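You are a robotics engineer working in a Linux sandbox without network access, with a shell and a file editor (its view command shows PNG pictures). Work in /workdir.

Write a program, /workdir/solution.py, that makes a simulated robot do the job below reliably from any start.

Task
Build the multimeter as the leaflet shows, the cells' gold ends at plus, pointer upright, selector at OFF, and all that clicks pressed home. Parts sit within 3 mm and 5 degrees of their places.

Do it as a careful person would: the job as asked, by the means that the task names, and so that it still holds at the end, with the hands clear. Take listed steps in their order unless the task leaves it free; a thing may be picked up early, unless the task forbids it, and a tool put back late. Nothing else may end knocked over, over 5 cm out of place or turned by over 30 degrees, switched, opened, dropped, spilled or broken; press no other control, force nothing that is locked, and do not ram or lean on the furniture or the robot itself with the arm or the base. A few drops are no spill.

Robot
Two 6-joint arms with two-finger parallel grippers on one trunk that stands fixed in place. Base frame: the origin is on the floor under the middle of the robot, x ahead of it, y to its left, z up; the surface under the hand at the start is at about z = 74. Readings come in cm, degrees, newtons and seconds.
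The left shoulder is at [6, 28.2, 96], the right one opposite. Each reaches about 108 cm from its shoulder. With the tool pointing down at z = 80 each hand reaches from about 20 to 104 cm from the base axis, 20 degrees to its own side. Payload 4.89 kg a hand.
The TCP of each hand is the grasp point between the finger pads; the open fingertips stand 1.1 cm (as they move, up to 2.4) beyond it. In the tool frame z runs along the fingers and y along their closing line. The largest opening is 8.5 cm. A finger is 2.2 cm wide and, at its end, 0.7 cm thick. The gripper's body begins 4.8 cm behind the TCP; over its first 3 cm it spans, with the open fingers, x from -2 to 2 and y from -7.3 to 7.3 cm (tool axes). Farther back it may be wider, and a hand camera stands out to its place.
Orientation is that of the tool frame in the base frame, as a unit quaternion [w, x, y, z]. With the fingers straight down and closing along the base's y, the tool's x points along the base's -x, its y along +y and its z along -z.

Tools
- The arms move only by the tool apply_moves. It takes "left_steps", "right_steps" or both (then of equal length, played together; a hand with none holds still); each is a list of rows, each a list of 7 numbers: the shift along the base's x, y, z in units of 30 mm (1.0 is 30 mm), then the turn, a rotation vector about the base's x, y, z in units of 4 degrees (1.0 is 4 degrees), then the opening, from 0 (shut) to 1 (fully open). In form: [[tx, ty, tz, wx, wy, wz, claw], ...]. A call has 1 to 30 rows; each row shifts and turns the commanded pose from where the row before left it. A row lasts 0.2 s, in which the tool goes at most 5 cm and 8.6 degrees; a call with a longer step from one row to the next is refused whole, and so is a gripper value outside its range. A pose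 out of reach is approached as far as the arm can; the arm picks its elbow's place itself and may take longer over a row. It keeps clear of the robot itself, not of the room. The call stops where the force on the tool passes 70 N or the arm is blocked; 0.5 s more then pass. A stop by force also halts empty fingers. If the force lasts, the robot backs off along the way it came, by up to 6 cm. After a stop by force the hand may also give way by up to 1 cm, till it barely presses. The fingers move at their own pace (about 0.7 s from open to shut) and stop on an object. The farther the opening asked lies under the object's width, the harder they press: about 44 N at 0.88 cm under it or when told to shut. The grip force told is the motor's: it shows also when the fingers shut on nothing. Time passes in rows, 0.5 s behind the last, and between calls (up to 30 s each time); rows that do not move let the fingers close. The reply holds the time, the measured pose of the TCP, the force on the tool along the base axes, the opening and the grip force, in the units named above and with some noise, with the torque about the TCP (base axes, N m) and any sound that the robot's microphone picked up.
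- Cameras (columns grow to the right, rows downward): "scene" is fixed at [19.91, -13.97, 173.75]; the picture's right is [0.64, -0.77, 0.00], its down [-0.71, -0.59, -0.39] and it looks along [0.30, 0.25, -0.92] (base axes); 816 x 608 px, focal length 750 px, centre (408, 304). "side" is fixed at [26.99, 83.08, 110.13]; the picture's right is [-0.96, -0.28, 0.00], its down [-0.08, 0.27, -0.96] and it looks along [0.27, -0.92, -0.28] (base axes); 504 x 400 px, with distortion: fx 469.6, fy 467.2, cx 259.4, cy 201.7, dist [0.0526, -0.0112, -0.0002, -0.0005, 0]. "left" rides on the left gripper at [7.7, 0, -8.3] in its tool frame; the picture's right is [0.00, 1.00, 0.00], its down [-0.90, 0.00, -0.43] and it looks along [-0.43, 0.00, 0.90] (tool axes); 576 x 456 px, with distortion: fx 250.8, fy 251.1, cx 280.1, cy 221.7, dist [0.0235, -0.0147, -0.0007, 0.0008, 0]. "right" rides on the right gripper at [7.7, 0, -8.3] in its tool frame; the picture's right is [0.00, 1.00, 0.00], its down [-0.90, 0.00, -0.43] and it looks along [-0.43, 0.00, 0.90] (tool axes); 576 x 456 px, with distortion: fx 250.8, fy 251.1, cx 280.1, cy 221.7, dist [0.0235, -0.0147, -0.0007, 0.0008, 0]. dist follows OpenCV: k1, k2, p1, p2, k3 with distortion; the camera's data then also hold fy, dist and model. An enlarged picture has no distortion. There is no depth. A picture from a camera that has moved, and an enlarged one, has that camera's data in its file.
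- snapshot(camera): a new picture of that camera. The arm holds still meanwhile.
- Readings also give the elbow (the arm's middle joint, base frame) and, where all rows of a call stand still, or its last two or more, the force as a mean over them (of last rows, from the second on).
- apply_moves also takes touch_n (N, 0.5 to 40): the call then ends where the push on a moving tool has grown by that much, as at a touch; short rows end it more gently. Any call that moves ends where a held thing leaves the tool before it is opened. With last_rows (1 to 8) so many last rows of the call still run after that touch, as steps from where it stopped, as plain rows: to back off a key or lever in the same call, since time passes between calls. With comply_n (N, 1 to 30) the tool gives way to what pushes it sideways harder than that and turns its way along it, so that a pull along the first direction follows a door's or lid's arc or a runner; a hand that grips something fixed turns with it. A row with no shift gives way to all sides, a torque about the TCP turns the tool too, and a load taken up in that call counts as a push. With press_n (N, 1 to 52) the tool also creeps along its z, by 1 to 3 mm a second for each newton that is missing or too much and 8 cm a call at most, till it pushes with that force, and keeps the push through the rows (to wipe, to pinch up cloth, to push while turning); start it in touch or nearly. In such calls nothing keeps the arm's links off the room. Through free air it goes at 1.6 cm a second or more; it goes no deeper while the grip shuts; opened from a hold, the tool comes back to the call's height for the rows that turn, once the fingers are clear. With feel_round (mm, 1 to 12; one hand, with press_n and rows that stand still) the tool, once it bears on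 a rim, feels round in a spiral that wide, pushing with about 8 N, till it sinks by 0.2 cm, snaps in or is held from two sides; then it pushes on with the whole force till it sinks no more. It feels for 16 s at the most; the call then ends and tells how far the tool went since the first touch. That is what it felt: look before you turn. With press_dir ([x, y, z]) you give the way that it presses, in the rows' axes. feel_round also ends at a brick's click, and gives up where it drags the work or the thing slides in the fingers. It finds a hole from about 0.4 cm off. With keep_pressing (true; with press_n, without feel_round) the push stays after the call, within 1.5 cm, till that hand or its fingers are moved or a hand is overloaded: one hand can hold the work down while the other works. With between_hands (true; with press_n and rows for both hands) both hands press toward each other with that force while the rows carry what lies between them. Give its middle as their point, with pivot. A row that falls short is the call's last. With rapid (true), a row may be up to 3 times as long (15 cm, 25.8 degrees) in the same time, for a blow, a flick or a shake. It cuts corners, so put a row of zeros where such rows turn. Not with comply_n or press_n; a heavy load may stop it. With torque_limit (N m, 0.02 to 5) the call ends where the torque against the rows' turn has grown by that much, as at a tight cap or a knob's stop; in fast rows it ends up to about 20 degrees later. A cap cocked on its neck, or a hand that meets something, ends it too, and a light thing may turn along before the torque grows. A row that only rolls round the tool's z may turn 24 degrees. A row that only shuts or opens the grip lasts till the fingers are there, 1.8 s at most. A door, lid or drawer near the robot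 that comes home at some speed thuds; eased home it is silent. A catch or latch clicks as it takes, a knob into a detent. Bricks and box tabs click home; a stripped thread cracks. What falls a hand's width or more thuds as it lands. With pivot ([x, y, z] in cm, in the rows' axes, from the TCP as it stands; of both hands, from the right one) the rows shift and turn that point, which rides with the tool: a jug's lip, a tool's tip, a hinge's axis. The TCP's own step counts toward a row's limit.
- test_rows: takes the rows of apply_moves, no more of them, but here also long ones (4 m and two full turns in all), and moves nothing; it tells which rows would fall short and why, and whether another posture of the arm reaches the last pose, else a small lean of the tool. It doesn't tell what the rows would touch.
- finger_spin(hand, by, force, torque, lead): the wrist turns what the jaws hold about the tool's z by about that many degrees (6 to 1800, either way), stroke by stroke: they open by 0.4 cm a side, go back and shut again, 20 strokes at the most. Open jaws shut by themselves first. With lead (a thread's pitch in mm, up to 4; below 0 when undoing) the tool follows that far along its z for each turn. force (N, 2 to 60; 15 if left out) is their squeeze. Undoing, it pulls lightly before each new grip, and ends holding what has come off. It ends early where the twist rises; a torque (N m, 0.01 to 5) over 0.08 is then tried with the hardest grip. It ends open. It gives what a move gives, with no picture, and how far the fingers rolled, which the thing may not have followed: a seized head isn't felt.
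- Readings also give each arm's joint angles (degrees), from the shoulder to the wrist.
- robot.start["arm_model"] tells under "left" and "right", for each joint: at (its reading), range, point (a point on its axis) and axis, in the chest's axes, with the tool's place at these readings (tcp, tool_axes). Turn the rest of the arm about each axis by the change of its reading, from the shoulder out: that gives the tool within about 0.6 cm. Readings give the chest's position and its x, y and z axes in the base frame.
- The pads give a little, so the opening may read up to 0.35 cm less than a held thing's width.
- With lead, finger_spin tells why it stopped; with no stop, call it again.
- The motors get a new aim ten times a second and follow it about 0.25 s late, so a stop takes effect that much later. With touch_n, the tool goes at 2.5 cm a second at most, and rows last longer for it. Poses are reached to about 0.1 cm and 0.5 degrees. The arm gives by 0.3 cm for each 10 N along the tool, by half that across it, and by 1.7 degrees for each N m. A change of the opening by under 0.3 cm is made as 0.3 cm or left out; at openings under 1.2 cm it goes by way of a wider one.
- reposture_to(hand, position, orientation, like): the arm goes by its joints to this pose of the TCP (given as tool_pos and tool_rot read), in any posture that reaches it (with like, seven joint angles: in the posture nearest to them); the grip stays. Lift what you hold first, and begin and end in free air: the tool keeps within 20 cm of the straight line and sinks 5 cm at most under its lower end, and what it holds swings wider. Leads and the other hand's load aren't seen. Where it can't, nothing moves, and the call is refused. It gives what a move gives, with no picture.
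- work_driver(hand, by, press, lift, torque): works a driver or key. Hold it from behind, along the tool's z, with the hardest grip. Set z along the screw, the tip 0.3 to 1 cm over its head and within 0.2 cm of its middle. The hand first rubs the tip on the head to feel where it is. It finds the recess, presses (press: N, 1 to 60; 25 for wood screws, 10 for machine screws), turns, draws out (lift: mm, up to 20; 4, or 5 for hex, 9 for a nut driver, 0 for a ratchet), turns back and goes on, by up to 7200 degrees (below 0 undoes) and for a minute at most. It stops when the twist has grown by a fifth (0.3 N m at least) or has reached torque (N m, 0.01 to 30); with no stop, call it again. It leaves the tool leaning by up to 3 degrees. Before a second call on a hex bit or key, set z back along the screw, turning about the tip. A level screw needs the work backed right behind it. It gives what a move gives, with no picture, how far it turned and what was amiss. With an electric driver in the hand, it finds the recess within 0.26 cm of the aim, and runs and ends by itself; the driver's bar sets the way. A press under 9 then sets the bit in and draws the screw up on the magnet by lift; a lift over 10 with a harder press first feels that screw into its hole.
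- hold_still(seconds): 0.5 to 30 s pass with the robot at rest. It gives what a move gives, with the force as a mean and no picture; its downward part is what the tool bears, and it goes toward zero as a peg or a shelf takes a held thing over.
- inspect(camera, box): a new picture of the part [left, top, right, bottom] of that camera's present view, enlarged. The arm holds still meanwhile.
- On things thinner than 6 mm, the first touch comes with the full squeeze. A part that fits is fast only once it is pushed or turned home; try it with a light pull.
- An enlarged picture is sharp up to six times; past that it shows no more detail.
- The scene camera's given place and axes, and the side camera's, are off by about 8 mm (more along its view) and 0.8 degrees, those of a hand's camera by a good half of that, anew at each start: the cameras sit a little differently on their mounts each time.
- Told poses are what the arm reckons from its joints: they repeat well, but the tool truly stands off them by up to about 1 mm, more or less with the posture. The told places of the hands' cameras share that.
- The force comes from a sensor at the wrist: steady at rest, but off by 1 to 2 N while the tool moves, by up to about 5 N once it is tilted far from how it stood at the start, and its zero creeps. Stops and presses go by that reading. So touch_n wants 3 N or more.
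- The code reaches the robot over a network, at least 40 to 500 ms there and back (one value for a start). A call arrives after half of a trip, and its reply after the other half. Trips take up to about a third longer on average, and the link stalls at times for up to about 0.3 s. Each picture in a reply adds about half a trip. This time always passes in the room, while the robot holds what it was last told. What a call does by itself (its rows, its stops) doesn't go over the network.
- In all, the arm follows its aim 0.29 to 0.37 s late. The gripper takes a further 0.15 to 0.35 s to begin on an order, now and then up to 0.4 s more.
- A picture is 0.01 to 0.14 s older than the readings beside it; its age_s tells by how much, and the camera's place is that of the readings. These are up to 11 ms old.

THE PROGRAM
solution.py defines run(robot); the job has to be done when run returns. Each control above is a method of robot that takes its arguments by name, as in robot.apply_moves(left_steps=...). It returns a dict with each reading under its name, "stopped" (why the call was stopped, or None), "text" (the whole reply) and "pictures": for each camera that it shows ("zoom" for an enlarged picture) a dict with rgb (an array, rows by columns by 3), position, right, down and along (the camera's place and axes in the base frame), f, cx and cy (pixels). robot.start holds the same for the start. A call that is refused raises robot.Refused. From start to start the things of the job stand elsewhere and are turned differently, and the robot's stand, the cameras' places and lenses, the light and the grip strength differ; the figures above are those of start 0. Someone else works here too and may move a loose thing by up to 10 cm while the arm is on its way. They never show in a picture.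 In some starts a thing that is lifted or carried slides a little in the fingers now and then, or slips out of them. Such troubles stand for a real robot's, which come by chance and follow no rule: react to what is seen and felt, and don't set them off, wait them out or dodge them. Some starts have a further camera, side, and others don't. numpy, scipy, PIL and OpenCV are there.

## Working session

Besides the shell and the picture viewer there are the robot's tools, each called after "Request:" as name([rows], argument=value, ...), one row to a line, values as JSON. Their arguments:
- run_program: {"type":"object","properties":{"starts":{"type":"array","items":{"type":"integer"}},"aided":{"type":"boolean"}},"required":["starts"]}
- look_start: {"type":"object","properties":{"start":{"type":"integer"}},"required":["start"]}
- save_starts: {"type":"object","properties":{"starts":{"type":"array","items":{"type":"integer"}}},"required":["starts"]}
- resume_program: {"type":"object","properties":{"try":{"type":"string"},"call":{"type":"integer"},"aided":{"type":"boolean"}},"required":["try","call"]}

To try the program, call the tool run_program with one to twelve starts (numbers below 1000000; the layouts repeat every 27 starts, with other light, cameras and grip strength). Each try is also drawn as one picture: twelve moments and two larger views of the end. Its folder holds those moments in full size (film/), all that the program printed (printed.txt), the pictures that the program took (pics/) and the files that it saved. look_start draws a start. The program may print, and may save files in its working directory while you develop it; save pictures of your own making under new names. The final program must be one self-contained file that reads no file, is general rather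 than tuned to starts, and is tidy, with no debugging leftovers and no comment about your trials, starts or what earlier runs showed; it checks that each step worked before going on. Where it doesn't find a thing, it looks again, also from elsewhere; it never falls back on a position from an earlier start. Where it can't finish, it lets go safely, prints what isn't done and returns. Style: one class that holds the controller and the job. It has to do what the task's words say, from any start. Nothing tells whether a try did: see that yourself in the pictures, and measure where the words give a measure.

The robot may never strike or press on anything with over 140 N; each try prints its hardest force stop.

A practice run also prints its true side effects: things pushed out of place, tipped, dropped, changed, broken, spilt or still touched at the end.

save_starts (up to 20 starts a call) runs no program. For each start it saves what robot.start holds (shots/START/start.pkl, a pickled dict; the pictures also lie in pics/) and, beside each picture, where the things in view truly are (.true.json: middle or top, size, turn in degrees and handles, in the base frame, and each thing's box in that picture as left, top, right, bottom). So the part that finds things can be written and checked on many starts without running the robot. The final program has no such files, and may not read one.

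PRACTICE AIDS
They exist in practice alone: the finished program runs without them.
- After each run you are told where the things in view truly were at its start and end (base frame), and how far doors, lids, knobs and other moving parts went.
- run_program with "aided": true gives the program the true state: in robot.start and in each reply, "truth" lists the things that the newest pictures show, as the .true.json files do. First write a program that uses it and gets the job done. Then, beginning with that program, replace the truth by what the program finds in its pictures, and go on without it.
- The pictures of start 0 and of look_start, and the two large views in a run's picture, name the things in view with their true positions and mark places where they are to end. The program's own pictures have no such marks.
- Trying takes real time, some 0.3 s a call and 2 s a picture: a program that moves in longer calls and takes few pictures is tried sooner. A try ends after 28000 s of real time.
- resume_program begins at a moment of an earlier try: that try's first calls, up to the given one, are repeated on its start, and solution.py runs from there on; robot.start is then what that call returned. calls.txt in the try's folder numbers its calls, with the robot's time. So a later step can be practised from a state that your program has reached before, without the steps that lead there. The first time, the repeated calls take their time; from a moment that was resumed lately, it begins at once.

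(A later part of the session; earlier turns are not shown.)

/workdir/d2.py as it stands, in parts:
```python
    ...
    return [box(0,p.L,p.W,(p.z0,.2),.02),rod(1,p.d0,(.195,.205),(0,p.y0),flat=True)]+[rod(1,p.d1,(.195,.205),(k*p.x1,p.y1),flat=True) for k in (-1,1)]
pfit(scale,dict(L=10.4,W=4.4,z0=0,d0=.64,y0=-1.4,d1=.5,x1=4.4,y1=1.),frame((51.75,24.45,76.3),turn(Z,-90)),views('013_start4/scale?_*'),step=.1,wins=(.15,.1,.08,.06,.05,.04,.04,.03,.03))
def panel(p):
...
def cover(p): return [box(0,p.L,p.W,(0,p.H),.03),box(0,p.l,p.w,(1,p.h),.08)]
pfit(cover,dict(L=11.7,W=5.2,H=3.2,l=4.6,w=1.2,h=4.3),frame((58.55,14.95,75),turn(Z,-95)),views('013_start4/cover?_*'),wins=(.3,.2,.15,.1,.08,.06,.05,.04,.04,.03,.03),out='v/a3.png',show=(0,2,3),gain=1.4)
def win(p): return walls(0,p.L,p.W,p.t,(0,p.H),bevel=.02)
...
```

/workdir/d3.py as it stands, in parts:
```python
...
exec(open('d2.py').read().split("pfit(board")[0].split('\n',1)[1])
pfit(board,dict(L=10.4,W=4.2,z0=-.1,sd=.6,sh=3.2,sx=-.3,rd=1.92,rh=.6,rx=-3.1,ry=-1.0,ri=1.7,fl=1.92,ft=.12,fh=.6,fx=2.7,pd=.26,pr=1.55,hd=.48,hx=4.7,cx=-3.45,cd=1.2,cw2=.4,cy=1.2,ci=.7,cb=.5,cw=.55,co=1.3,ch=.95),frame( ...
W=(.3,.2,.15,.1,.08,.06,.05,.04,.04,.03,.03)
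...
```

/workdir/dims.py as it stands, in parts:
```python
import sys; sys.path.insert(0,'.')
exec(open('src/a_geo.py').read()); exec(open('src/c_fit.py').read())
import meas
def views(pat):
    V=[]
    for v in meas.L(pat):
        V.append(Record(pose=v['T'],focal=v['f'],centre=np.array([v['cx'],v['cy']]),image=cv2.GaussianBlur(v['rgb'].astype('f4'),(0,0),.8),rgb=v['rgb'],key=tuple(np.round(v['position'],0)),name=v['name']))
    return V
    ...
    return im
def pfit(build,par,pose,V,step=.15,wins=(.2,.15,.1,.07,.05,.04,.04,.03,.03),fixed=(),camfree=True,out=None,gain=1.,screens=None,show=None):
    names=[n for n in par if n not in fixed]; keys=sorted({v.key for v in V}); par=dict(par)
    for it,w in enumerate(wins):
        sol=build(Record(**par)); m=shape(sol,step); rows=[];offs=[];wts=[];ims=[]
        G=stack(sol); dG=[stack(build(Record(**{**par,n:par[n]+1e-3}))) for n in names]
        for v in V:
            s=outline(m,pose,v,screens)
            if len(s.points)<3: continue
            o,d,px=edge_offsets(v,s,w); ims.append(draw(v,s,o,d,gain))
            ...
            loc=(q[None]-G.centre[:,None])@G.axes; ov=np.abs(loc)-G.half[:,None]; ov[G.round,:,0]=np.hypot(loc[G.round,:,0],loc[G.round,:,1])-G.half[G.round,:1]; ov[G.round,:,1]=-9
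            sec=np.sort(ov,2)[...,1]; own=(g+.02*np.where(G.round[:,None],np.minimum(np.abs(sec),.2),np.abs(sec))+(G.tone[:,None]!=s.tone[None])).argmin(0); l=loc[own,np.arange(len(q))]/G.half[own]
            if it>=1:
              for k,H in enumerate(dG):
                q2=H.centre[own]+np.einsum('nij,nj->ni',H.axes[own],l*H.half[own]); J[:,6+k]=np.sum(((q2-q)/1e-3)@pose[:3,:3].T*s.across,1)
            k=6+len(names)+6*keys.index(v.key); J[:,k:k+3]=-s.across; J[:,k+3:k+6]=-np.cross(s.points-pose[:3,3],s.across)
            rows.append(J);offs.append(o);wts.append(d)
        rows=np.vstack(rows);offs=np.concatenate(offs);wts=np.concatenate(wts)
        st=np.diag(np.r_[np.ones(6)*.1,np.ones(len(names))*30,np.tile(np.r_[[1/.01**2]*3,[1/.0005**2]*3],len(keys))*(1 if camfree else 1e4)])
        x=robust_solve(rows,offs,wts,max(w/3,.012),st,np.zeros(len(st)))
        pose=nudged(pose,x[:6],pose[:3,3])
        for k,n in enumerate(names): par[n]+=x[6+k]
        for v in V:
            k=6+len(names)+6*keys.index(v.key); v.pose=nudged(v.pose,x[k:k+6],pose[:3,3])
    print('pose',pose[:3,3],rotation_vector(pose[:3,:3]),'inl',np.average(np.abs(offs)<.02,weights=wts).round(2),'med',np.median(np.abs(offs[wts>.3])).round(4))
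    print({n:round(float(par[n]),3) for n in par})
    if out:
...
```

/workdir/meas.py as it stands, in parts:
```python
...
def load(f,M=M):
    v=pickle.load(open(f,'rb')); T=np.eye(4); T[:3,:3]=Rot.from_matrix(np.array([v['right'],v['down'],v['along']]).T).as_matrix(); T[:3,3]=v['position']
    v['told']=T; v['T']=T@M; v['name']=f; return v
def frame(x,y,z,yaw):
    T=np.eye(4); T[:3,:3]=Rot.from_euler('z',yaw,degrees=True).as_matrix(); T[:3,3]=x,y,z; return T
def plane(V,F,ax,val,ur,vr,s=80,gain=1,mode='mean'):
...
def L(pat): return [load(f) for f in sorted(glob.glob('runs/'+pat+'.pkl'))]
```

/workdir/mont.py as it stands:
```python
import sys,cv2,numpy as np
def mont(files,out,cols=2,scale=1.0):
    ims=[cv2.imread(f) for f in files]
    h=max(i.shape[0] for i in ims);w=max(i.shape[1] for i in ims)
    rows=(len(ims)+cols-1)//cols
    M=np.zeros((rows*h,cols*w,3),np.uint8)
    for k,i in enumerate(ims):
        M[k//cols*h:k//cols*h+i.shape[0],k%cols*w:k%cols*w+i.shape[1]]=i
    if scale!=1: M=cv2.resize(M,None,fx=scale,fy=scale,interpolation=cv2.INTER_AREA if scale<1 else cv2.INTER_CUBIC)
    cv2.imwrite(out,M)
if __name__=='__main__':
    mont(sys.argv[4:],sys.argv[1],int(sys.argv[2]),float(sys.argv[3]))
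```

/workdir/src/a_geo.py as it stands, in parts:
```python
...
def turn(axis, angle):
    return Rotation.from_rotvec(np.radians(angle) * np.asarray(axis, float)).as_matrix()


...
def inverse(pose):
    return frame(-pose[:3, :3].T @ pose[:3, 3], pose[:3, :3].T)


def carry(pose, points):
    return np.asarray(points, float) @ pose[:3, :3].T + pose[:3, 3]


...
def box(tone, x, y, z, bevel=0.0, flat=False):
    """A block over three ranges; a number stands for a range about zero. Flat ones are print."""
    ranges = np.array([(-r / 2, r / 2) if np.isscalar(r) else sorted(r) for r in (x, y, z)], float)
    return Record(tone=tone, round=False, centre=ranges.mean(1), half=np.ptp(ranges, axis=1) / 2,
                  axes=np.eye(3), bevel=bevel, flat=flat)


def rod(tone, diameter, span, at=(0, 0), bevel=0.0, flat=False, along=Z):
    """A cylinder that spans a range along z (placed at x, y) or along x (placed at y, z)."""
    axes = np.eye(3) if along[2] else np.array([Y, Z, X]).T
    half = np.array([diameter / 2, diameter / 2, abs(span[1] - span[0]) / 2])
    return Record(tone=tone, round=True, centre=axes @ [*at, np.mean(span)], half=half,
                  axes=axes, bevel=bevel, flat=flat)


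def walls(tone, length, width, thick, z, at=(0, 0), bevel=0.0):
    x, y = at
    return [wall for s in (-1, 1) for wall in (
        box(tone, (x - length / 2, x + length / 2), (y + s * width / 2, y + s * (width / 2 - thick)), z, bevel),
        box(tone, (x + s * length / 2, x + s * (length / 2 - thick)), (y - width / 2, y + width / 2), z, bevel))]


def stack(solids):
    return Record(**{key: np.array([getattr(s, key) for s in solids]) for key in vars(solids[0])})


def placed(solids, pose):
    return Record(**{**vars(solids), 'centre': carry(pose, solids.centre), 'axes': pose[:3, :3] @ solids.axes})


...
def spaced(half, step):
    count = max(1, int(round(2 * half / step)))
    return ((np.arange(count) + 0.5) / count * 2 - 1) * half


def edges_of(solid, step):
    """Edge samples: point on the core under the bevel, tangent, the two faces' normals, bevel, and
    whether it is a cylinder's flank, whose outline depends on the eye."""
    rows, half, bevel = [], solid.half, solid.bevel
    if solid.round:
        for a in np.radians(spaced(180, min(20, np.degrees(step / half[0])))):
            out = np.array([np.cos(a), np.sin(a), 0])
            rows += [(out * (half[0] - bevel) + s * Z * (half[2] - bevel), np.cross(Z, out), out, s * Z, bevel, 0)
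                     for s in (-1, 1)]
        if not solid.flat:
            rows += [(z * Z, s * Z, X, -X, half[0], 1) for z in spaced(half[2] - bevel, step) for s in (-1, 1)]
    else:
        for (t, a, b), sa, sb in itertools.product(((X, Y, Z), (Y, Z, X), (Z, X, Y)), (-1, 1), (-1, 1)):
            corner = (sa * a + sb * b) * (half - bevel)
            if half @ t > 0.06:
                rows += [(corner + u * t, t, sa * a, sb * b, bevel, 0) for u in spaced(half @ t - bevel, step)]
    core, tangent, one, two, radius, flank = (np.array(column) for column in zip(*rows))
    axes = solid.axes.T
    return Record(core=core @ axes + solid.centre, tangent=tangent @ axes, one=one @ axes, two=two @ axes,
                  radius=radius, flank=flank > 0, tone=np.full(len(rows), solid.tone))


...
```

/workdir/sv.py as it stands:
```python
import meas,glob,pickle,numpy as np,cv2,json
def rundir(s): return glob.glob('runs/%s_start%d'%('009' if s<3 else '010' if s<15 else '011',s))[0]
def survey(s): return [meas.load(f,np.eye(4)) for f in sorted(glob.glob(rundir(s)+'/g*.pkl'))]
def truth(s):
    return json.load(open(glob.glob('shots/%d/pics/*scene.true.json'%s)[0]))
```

Request:
run_program(starts=[0,8], aided=true)

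```text
start 0: the program ran to its end; ended at 30 s after 25 calls; force stops 0; side effects: none; picture: runs/014_start0/film.png
truly, at the start (base frame, cm): meter case middle [59.1, 4.0, 76.3], turned -90.0 degrees; block battery middle [50.9, 17.9, 76.2], turned -133.0 degrees; switch rotor middle [53.3, -15.5, 75.5], turned 114.0 degrees; scale plate middle [61.8, 29.5, 76.3], turned -90.0 degrees; round cell middle [45.1, 29.0, 76.5], turned -90.0 degrees; round cell middle [41.0, 22.5, 75.6], turned -67.0 degrees; battery cover middle [68.6, 20.0, 77.0], turned -95.0 degrees; range board middle [54.4, 29.5, 77.8], turned -90.0 degrees; meter fuse middle [42.4, -22.9, 75.6], turned 98.0 degrees; buzzer middle [64.1, -29.9, 74.7], turned 0.0 degrees; zero trimmer middle [39.8, -18.1, 75.6], turned -169.0 degrees; range panel middle [41.6, 5.2, 76.5], turned 167.0 degrees; range selector middle [48.5, -9.3, 75.9], turned -89.0 degrees; zero wheel middle [54.3, -5.2, 75.6], turned 36.0 degrees; red jack middle [48.7, -13.1, 75.6], turned -5.0 degrees; black jack middle [47.6, -32.9, 74.7], turned -178.0 degrees
truly, at the end (base frame, cm): meter case middle [59.1, 4.0, 76.3], turned -90.0 degrees; block battery middle [50.9, 17.9, 76.2], turned -133.0 degrees; switch rotor middle [53.3, -15.5, 75.5], turned 114.0 degrees; scale plate middle [61.8, 29.5, 76.3], turned -90.0 degrees; round cell middle [45.1, 29.0, 76.5], turned -90.0 degrees; round cell middle [41.0, 22.5, 75.6], turned -67.0 degrees; battery cover middle [68.6, 20.0, 77.0], turned -95.0 degrees; range board middle [54.4, 29.5, 77.8], turned -90.0 degrees; meter fuse middle [42.4, -22.9, 75.6], turned 98.0 degrees; buzzer middle [64.1, -29.9, 74.7], turned 0.0 degrees; zero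 trimmer middle [39.8, -18.1, 75.6], turned -169.0 degrees; range panel middle [41.6, 5.2, 76.5], turned 167.0 degrees; range selector middle [48.5, -9.3, 75.9], turned -89.0 degrees; zero wheel middle [54.3, -5.2, 75.6], turned 36.0 degrees; red jack middle [48.7, -13.1, 75.6], turned -5.0 degrees; black jack middle [47.6, -32.9, 74.7], turned -178.0 degrees

start 8: the program ran to its end; ended at 39 s after 25 calls; force stops 0; side effects: none; picture: runs/014_start8/film.png
truly, at the start (base frame, cm): meter case middle [44.1, 4.0, 76.3], turned -90.0 degrees; block battery middle [56.2, 18.2, 76.2], turned -167.0 degrees; switch rotor middle [46.3, -29.3, 75.2], turned -69.0 degrees; scale plate middle [46.8, 29.5, 76.3], turned -90.0 degrees; round cell middle [25.2, 22.4, 75.6], turned -71.0 degrees; round cell middle [28.7, 14.2, 75.6], turned -36.0 degrees; battery cover middle [54.6, 29.6, 77.0], turned -101.0 degrees; range board middle [39.4, 29.5, 77.8], turned -90.0 degrees; meter fuse middle [48.8, -24.2, 75.2], turned -3.0 degrees; buzzer middle [40.8, -20.4, 75.6], turned 145.0 degrees; zero trimmer middle [30.0, -30.9, 75.6], turned -72.0 degrees; range panel middle [43.1, -11.0, 76.5], turned -93.0 degrees; range selector middle [34.6, -16.4, 75.9], turned -79.0 degrees; zero wheel middle [23.3, -6.4, 74.7], turned 154.0 degrees; red jack middle [34.4, -21.5, 75.6], turned 11.0 degrees; black jack middle [31.6, -21.1, 75.6], turned 30.0 degrees
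truly, at the end (base frame, cm): meter case middle [44.1, 4.0, 76.3], turned -90.0 degrees; block battery middle [56.2, 18.2, 76.2], turned -167.0 degrees; switch rotor middle [46.3, -29.3, 75.2], turned -69.0 degrees; scale plate middle [46.8, 29.5, 76.3], turned -90.0 degrees; round cell middle [25.2, 22.4, 75.6], turned -71.0 degrees; round cell middle [28.7, 14.2, 75.6], turned -36.0 degrees; battery cover middle [54.6, 29.6, 77.0], turned -101.0 degrees; range board middle [39.4, 29.5, 77.8], turned -90.0 degrees; meter fuse middle [48.8, -24.2, 75.2], turned -3.0 degrees; buzzer middle [40.8, -20.4, 75.6], turned 145.0 degrees; zero trimmer middle [30.0, -30.9, 75.6], turned -72.0 degrees; range panel middle [43.1, -11.0, 76.5], turned -93.0 degrees; range selector middle [34.6, -16.4, 75.9], turned -79.0 degrees; zero wheel middle [23.3, -6.4, 74.7], turned 154.0 degrees; red jack middle [34.4, -21.5, 75.6], turned 11.0 degrees; black jack middle [31.6, -21.1, 75.6], turned 30.0 degrees
```

```bash
cd /workdir && python3 -c "
from meas import *
rows=[]
for s,(x,y) in ((0,(59.1,4)),(8,(44.1,4))):
    F=frame(x,y,74.9,-90); l=lambda n:[load('runs/014_start%d/%s.pkl'%(s,n),np.eye(4))]
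    a=plane(l('sp0'),F,2,-.6,(28,42),(-22,-4),30,1.3)
    b=plane(l('tr0'),F,2,-.6,(28,42),(-7,11),30,1.3)
    c=cv2.resize(l('sp1')[0]['rgb'][::-1,::-1,::-1],(500,540))
    d=cv2.resize(l('tr2')[0]['rgb'][::-1,::-1,::-1],(500,540))
    rows.append(np.hstack([a,b,c,d]))
cv2.imwrite('v/a.png',np.vstack(rows))
"
```

```text
(no output)
```

View /workdir/v/a.png

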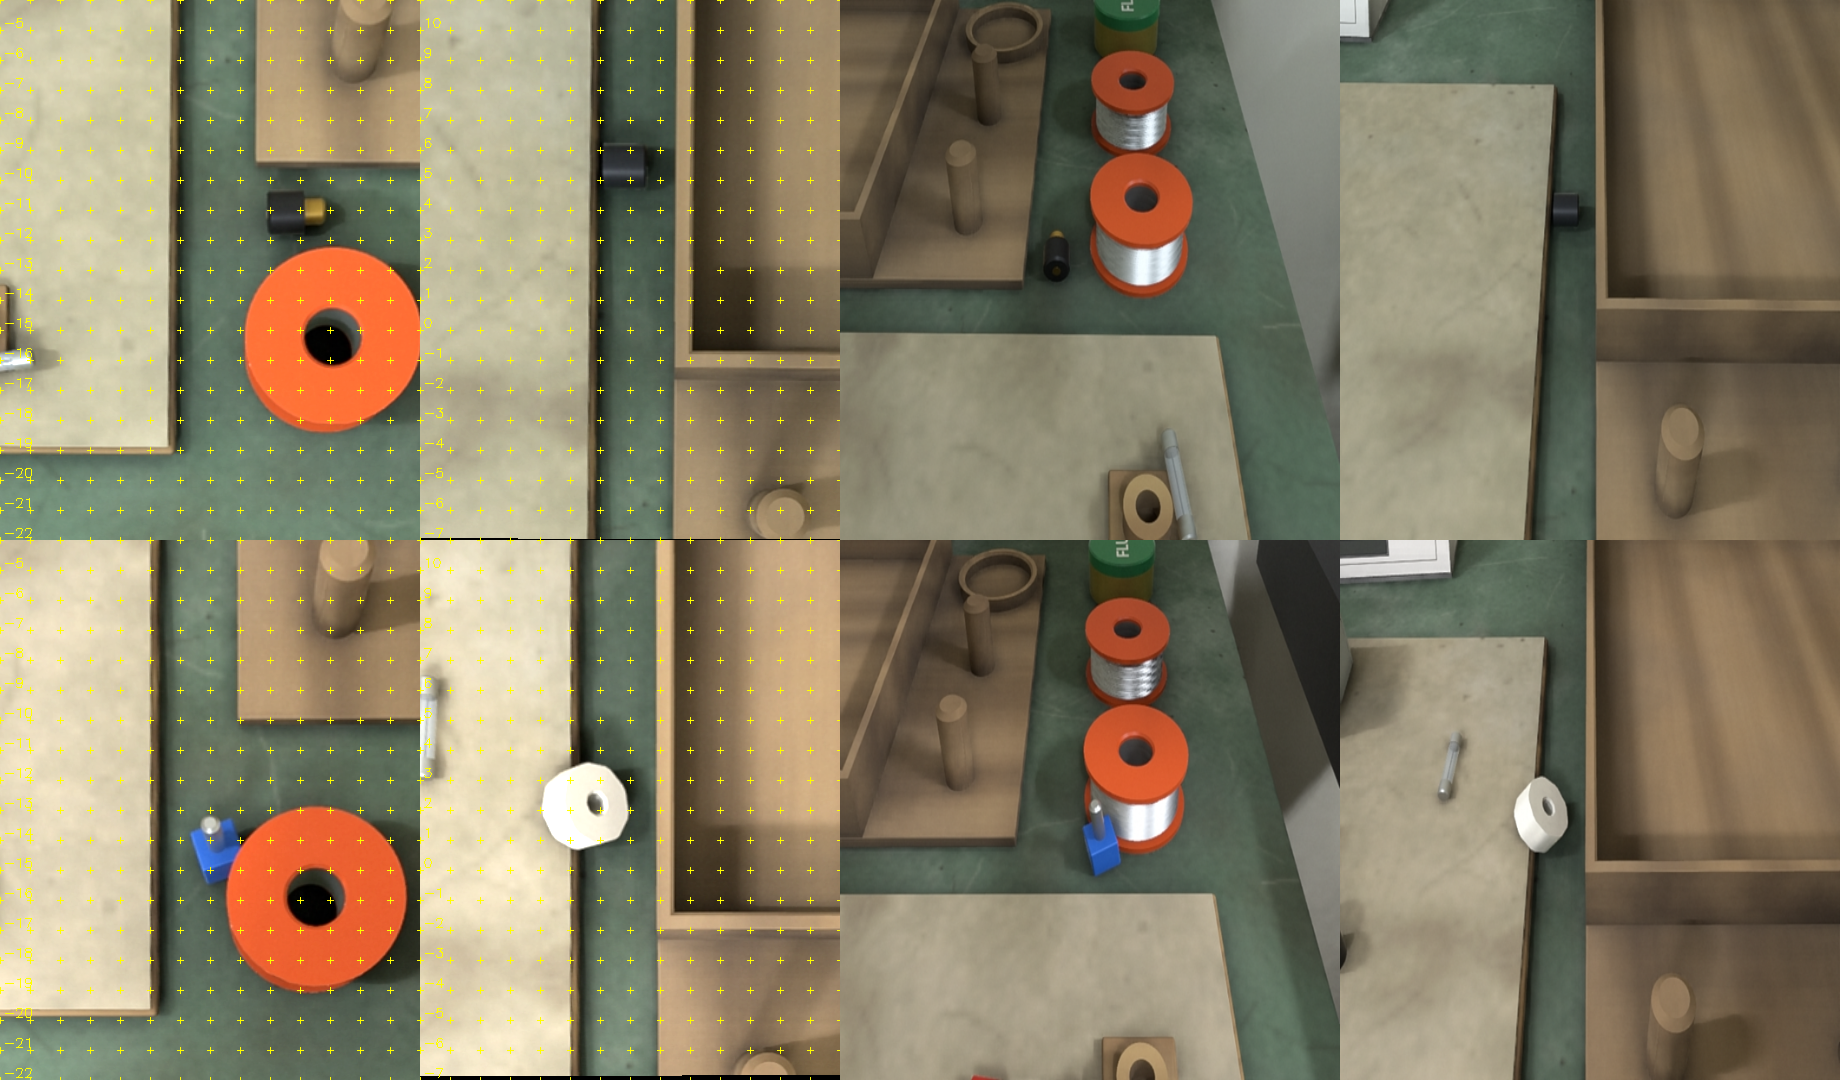

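```bash
cd /workdir && cat > d6.py <<'E'
from dims import *
import dims
def R(c,w): return (c-w/2,c+w/2)
V=views('010_start4/g*_left')+views('013_start4/cover?_*')+views('006_start4/fix??')+views('006_start4/red?')+views('006_start4/trimmer?')
F=frame((49.035,-1.06,75.03),turn(Z,-90))
par=dict(x0=-33,x1=33,y0=-19.4,y1=13.4,h=.9)
m=lambda p:[box(0,(p.x0,p.x1),(p.y0,p.y1),(-p.h,0),.05)]
par,T=pfit(m,par,F,V,step=.3,wins=(.6,.4,.3,.2,.15,.1,.08,.06),fixed=('h',)); print(carry(inverse(F)@T,[[par['x0'],par['y0'],0],[par['x1'],par['y1'],0]]))
V=views('013_start4/board?_*')+views('013_start4/scale?_*')
def rack(p):
    return [box(0,R(p.x,p.w),(p.y0,p.y1),(0,p.h),.05)]+[box(0,R(p.x+k*p.dx,p.rw),(p.r0,p.r1),(.1,p.rh),.08) for k in(-1,1)]
scr=stack([box(0,R(-25.5,10.4),R(-4.7,4.2),(1.3,1.6)),box(0,R(-25.5,10.4),R(2.7,4.4),(1.3,1.55))])
par,T=pfit(rack,dict(x=-25.5,w=6.4,y0=-7.6,y1=5.6,h=.35,dx=2.5,rw=.8,r0=-7.3,r1=5.2,rh=1.3),F,V,step=.15,screens=placed(scr,F),out='v/b1.png',show=(2,5,13)); print(inverse(F)@T)
meas.M=np.eye(4); meas.load.__defaults__=(np.eye(4),)
src=open('dims.py').read().replace("[1/.01**2]*3,[1/.0005**2]*3","[1/.2**2]*3,[1/.003**2]*3"); exec(src[src.index('def pfit'):])
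def furn(p):
    s=[box(0,(-33,33),(-19.4,13.4),(-.9,0),.05),box(1,(p.px,p.px+20),(p.py,p.ty),(-.9,p.ph),.03)]+walls(2,20,22,p.tt,(-.9,p.th),(p.px+10,p.ty+11))
    for k in (0,1): s+=[rod(3,p.sd,(-.9,-.7),(p.sx+k*p.ds,p.sy)),rod(3,p.sd,(p.sh-.2,p.sh),(p.sx+k*p.ds,p.sy)),rod(4,p.wd,(-.8,p.sh-.1),(p.sx+k*p.ds,p.sy)),rod(1,p.gd,(-.8,p.gh),(p.gx+k*p.ds,p.gy),.1)]
    return s
pfit(furn,dict(px=35.7,py=-9.7,ty=-2,ph=-.4,tt=.5,th=2.6,sd=5.,sx=38.1,sy=-15.8,ds=7,sh=3.4,wd=4.2,gd=1.5,gh=3.5,gx=38.8,gy=-6),frame((43.8,3.8,74.9),turn(Z,-90)),views('014_start8/[st]*'),step=.25,wins=(.8,.6,.5,.4,.3,.3,.2,.15,.1,.08,.06),out='v/b2.png')
E
python3 d6.py;python3 - <<'E'
import cv2,numpy as np
cv2.imwrite('/workdir/v/a.png',cv2.resize(np.vstack([cv2.imread('/workdir/v/b%d.png'%k) for k in (1,2)]),None,fx=.8,fy=.8,interpolation=cv2.INTER_AREA))
E
```

```text
pose [49.068 -1.008 74.901] [ -0.275   0.145 -90.025] inl 0.59 med 0.0159
{'x0': -32.831, 'x1': 32.831, 'y0': -19.346, 'y1': 13.346, 'h': 0.9}
[[-32.891 -19.299  -0.086]
 [ 32.785  13.364  -0.144]]
pose [49.112 -1.073 75.049] [  0.006  -0.014 -90.026] inl 0.9 med 0.004
{'x': -25.5, 'w': 6.586, 'y0': -7.528, 'y1': 5.586, 'h': 0.313, 'dx': 2.488, 'rw': 0.804, 'r0': -7.266, 'r1': 5.108, 'rh': 1.238}
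[[ 1.     0.    -0.     0.013]
 [-0.     1.    -0.     0.077]
 [ 0.     0.     1.     0.019]
 [ 0.     0.     0.     1.   ]]
pose [43.669  4.199 74.958] [ -0.394   0.127 -90.105] inl 0.57 med 0.0153
{'px': 35.9, 'py': -9.7, 'ty': -1.864, 'ph': -0.473, 'tt': 0.432, 'th': 2.598, 'sd': 5.133, 'sx': 38.149, 'sy': -16.152, 'ds': 7.747, 'sh': 3.26, 'wd': 4.372, 'gd': 1.626, 'gh': 3.161, 'gx': 39.105, 'gy': -6.291}
```

View /workdir/v/a.png

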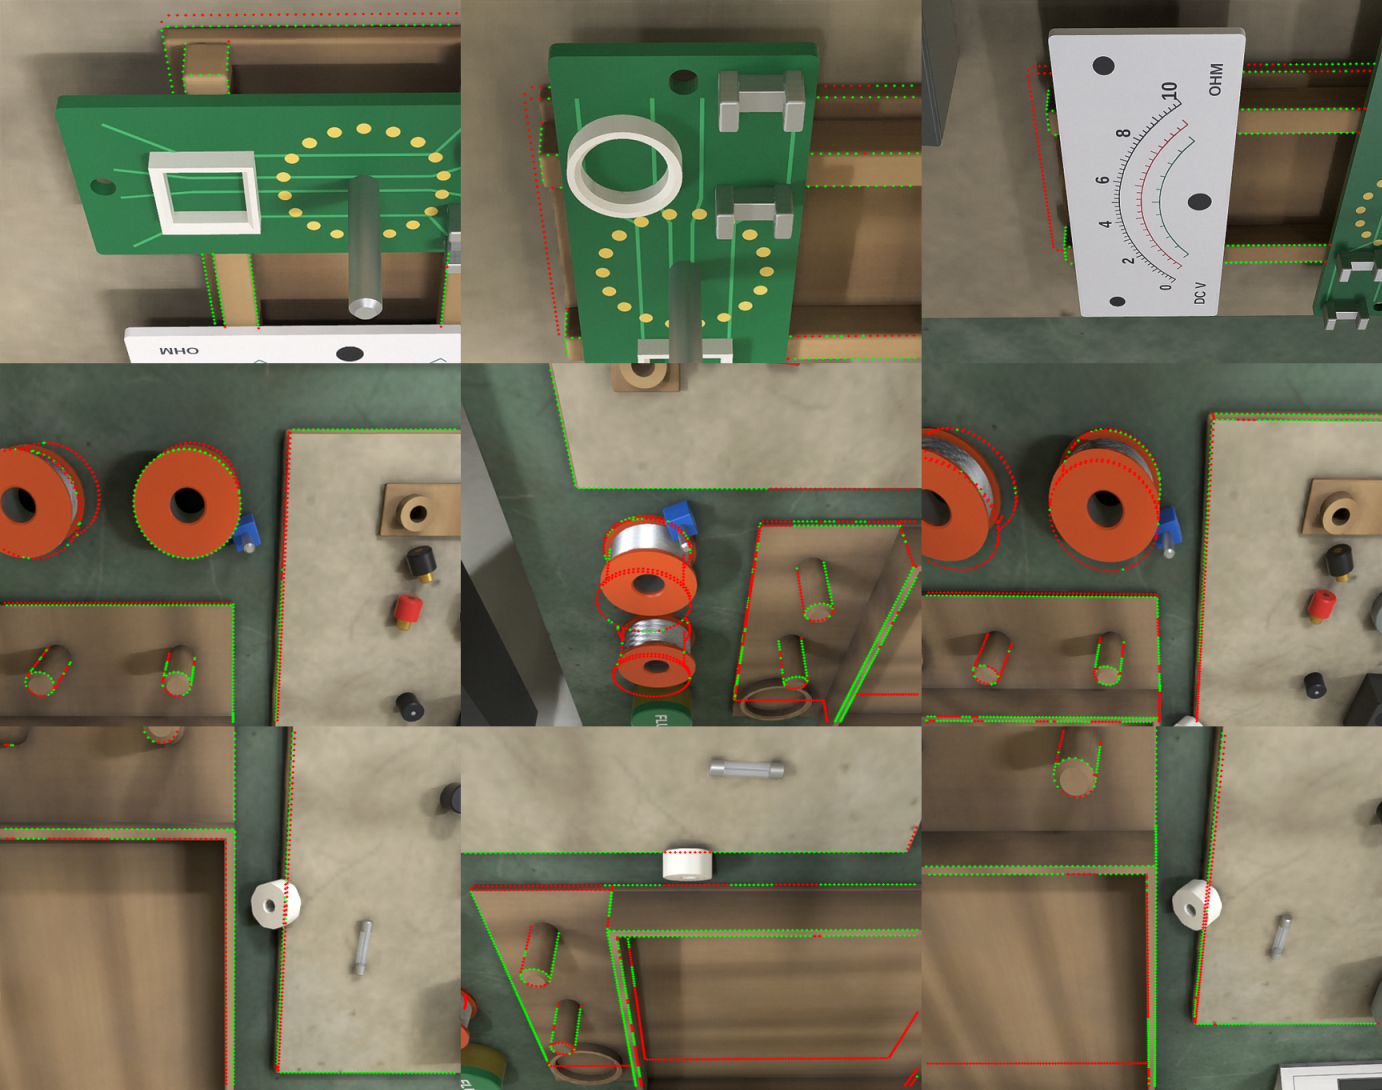

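```bash
cd /workdir
R=runs/010_start; python3 mont.py v/a.png 3 1 ${R}4/f100_left.png ${R}4/f30_left.png ${R}13/f100_right.png ${R}13/f30_right.png ${R}8/f100_right.png ${R}8/f30_right.png; ls runs/008_start4/*.png | head -20
```

```text
runs/008_start4/fa0.png
runs/008_start4/fa100.png
runs/008_start4/film.png
runs/008_start4/fl0.png
runs/008_start4/fl100.png
runs/008_start4/fl16.png
runs/008_start4/fl30.png
runs/008_start4/fl60.png
runs/008_start4/fr0.png
runs/008_start4/fr100.png
runs/008_start4/fr16.png
runs/008_start4/fr30.png
runs/008_start4/fr60.png
runs/008_start4/sa0.png
runs/008_start4/sa100.png
runs/008_start4/sa16.png
runs/008_start4/sa50.png
runs/008_start4/sb0.png
runs/008_start4/sb100.png
runs/008_start4/sb16.png
```

View /workdir/v/a.png

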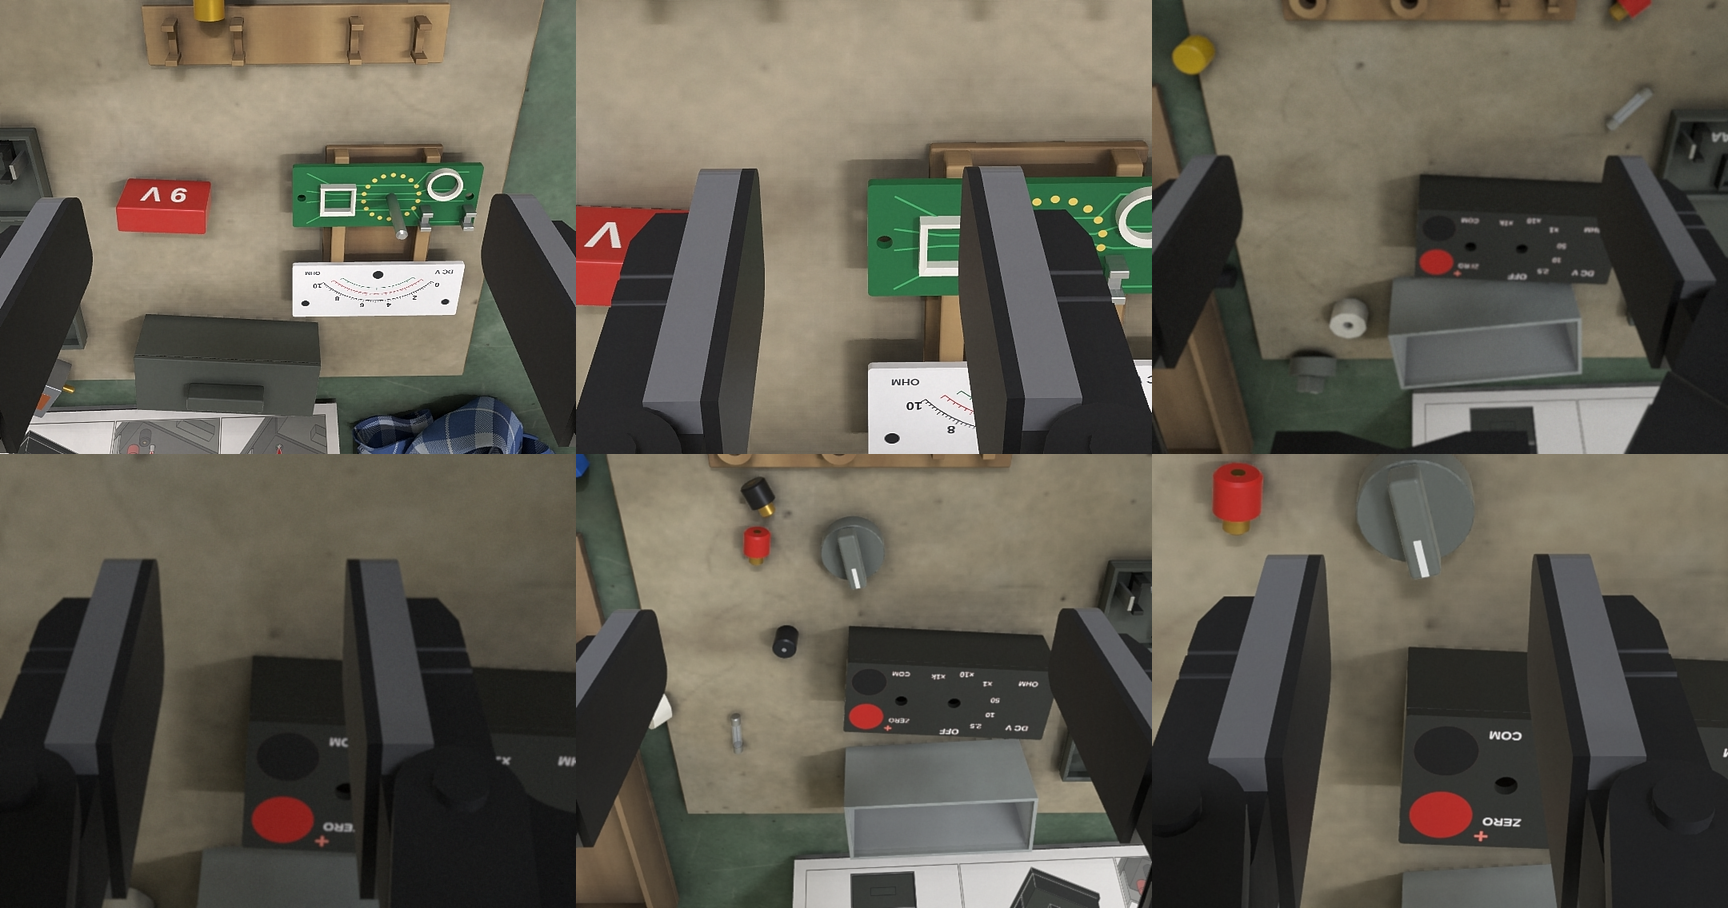

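```bash
cd /workdir && python3 - <<'E'
s=open('src/a_geo.py').read()
s=s.replace("""                  axes=np.eye(3), bevel=bevel, flat=flat)


def rod""","""                  axes=np.eye(3), bevel=bevel * np.ones(3), flat=flat)


def rod""").replace("axes=axes, bevel=bevel, flat=flat)","axes=axes, bevel=bevel * np.ones(3), flat=flat)")
s=s.replace("""    rows, half, bevel = [], solid.half, solid.bevel
    if solid.round:
""","""    rows, half = [], solid.half
    if solid.round:
        bevel = solid.bevel[0]
""").replace("""            corner = (sa * a + sb * b) * (half - bevel)
            if half @ t > 0.06:
                rows += [(corner + u * t, t, sa * a, sb * b, bevel, 0) for u in spaced(half @ t - bevel, step)]""","""            bevel, length = solid.bevel @ t, half @ t - max(solid.bevel @ a, solid.bevel @ b)
            corner = (sa * a + sb * b) * (half - bevel)
            if length > 0.04:
                rows += [(corner + u * t, t, sa * a, sb * b, bevel, 0) for u in spaced(length, step)]""")
open('src/a_geo.py','w').write(s)
E
cat > d7.py <<'E'
from dims import *
from sv import rundir
def tip(w): return np.sqrt(5.749**2-(w/2-.57)**2)-3.3
def mk(w):
  def pads(p):
    s=[]
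    for k in(-1,1):
        t=tip(w)+p.dz; y=w/2+p.dy
        s+=[box(0,p.wd,(k*(y+p.r),k*(y+p.g)),(t-p.l,t),(0,p.b,0)),box(1,p.wd,(k*y,k*(y+p.r)),(t-p.l,t),(0,p.b,0))]
    return s
  return pads
src=open('dims.py').read().replace("[1/.01**2]*3,[1/.0005**2]*3","[1/.0001**2]*3,[1/.00001**2]*3").replace("np.ones(6)*.1","np.r_[[1/.02**2]*3,[1/.0003**2]*3]*30"); exec(src[src.index('def pfit'):])
for k,f in enumerate(('010_start4/f30_left','010_start4/f100_left')):
    V=views(f); d=meas.L(f)[0]; w=d['width']; print(w)
    pfit(mk(w),dict(dz=0,dy=0,wd=2.2,r=.15,g=.68,l=3.75,b=.3),frame(d['tool'][0],d['tool'][1]),V,step=.08,fixed=('wd',),wins=(.1,.08,.06,.05,.04,.03,.03),out='v/b%d.png'%k,gain=1.6)
E
python3 d7.py; python3 - <<'E'
import cv2,numpy as np
cv2.imwrite('/workdir/v/a.png',cv2.resize(np.hstack([cv2.imread('/workdir/v/b%d.png'%k)[:,:576] for k in (0,1)]),None,fx=1.4,fy=1.4))
E
```

```text
2.52
pose [33.08  19.041 92.03 ] [   0.    -180.       0.001] inl 1.0 med 0.0007
{'dz': -0.063, 'dy': -0.005, 'wd': 2.2, 'r': 0.157, 'g': 0.656, 'l': 3.741, 'b': 0.3}
8.53
pose [33.05 18.89 91.98] [  -0.001 -180.      -0.18 ] inl 0.98 med 0.0016
{'dz': -0.069, 'dy': -0.007, 'wd': 2.2, 'r': 0.152, 'g': 0.655, 'l': 3.843, 'b': 0.3}
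```

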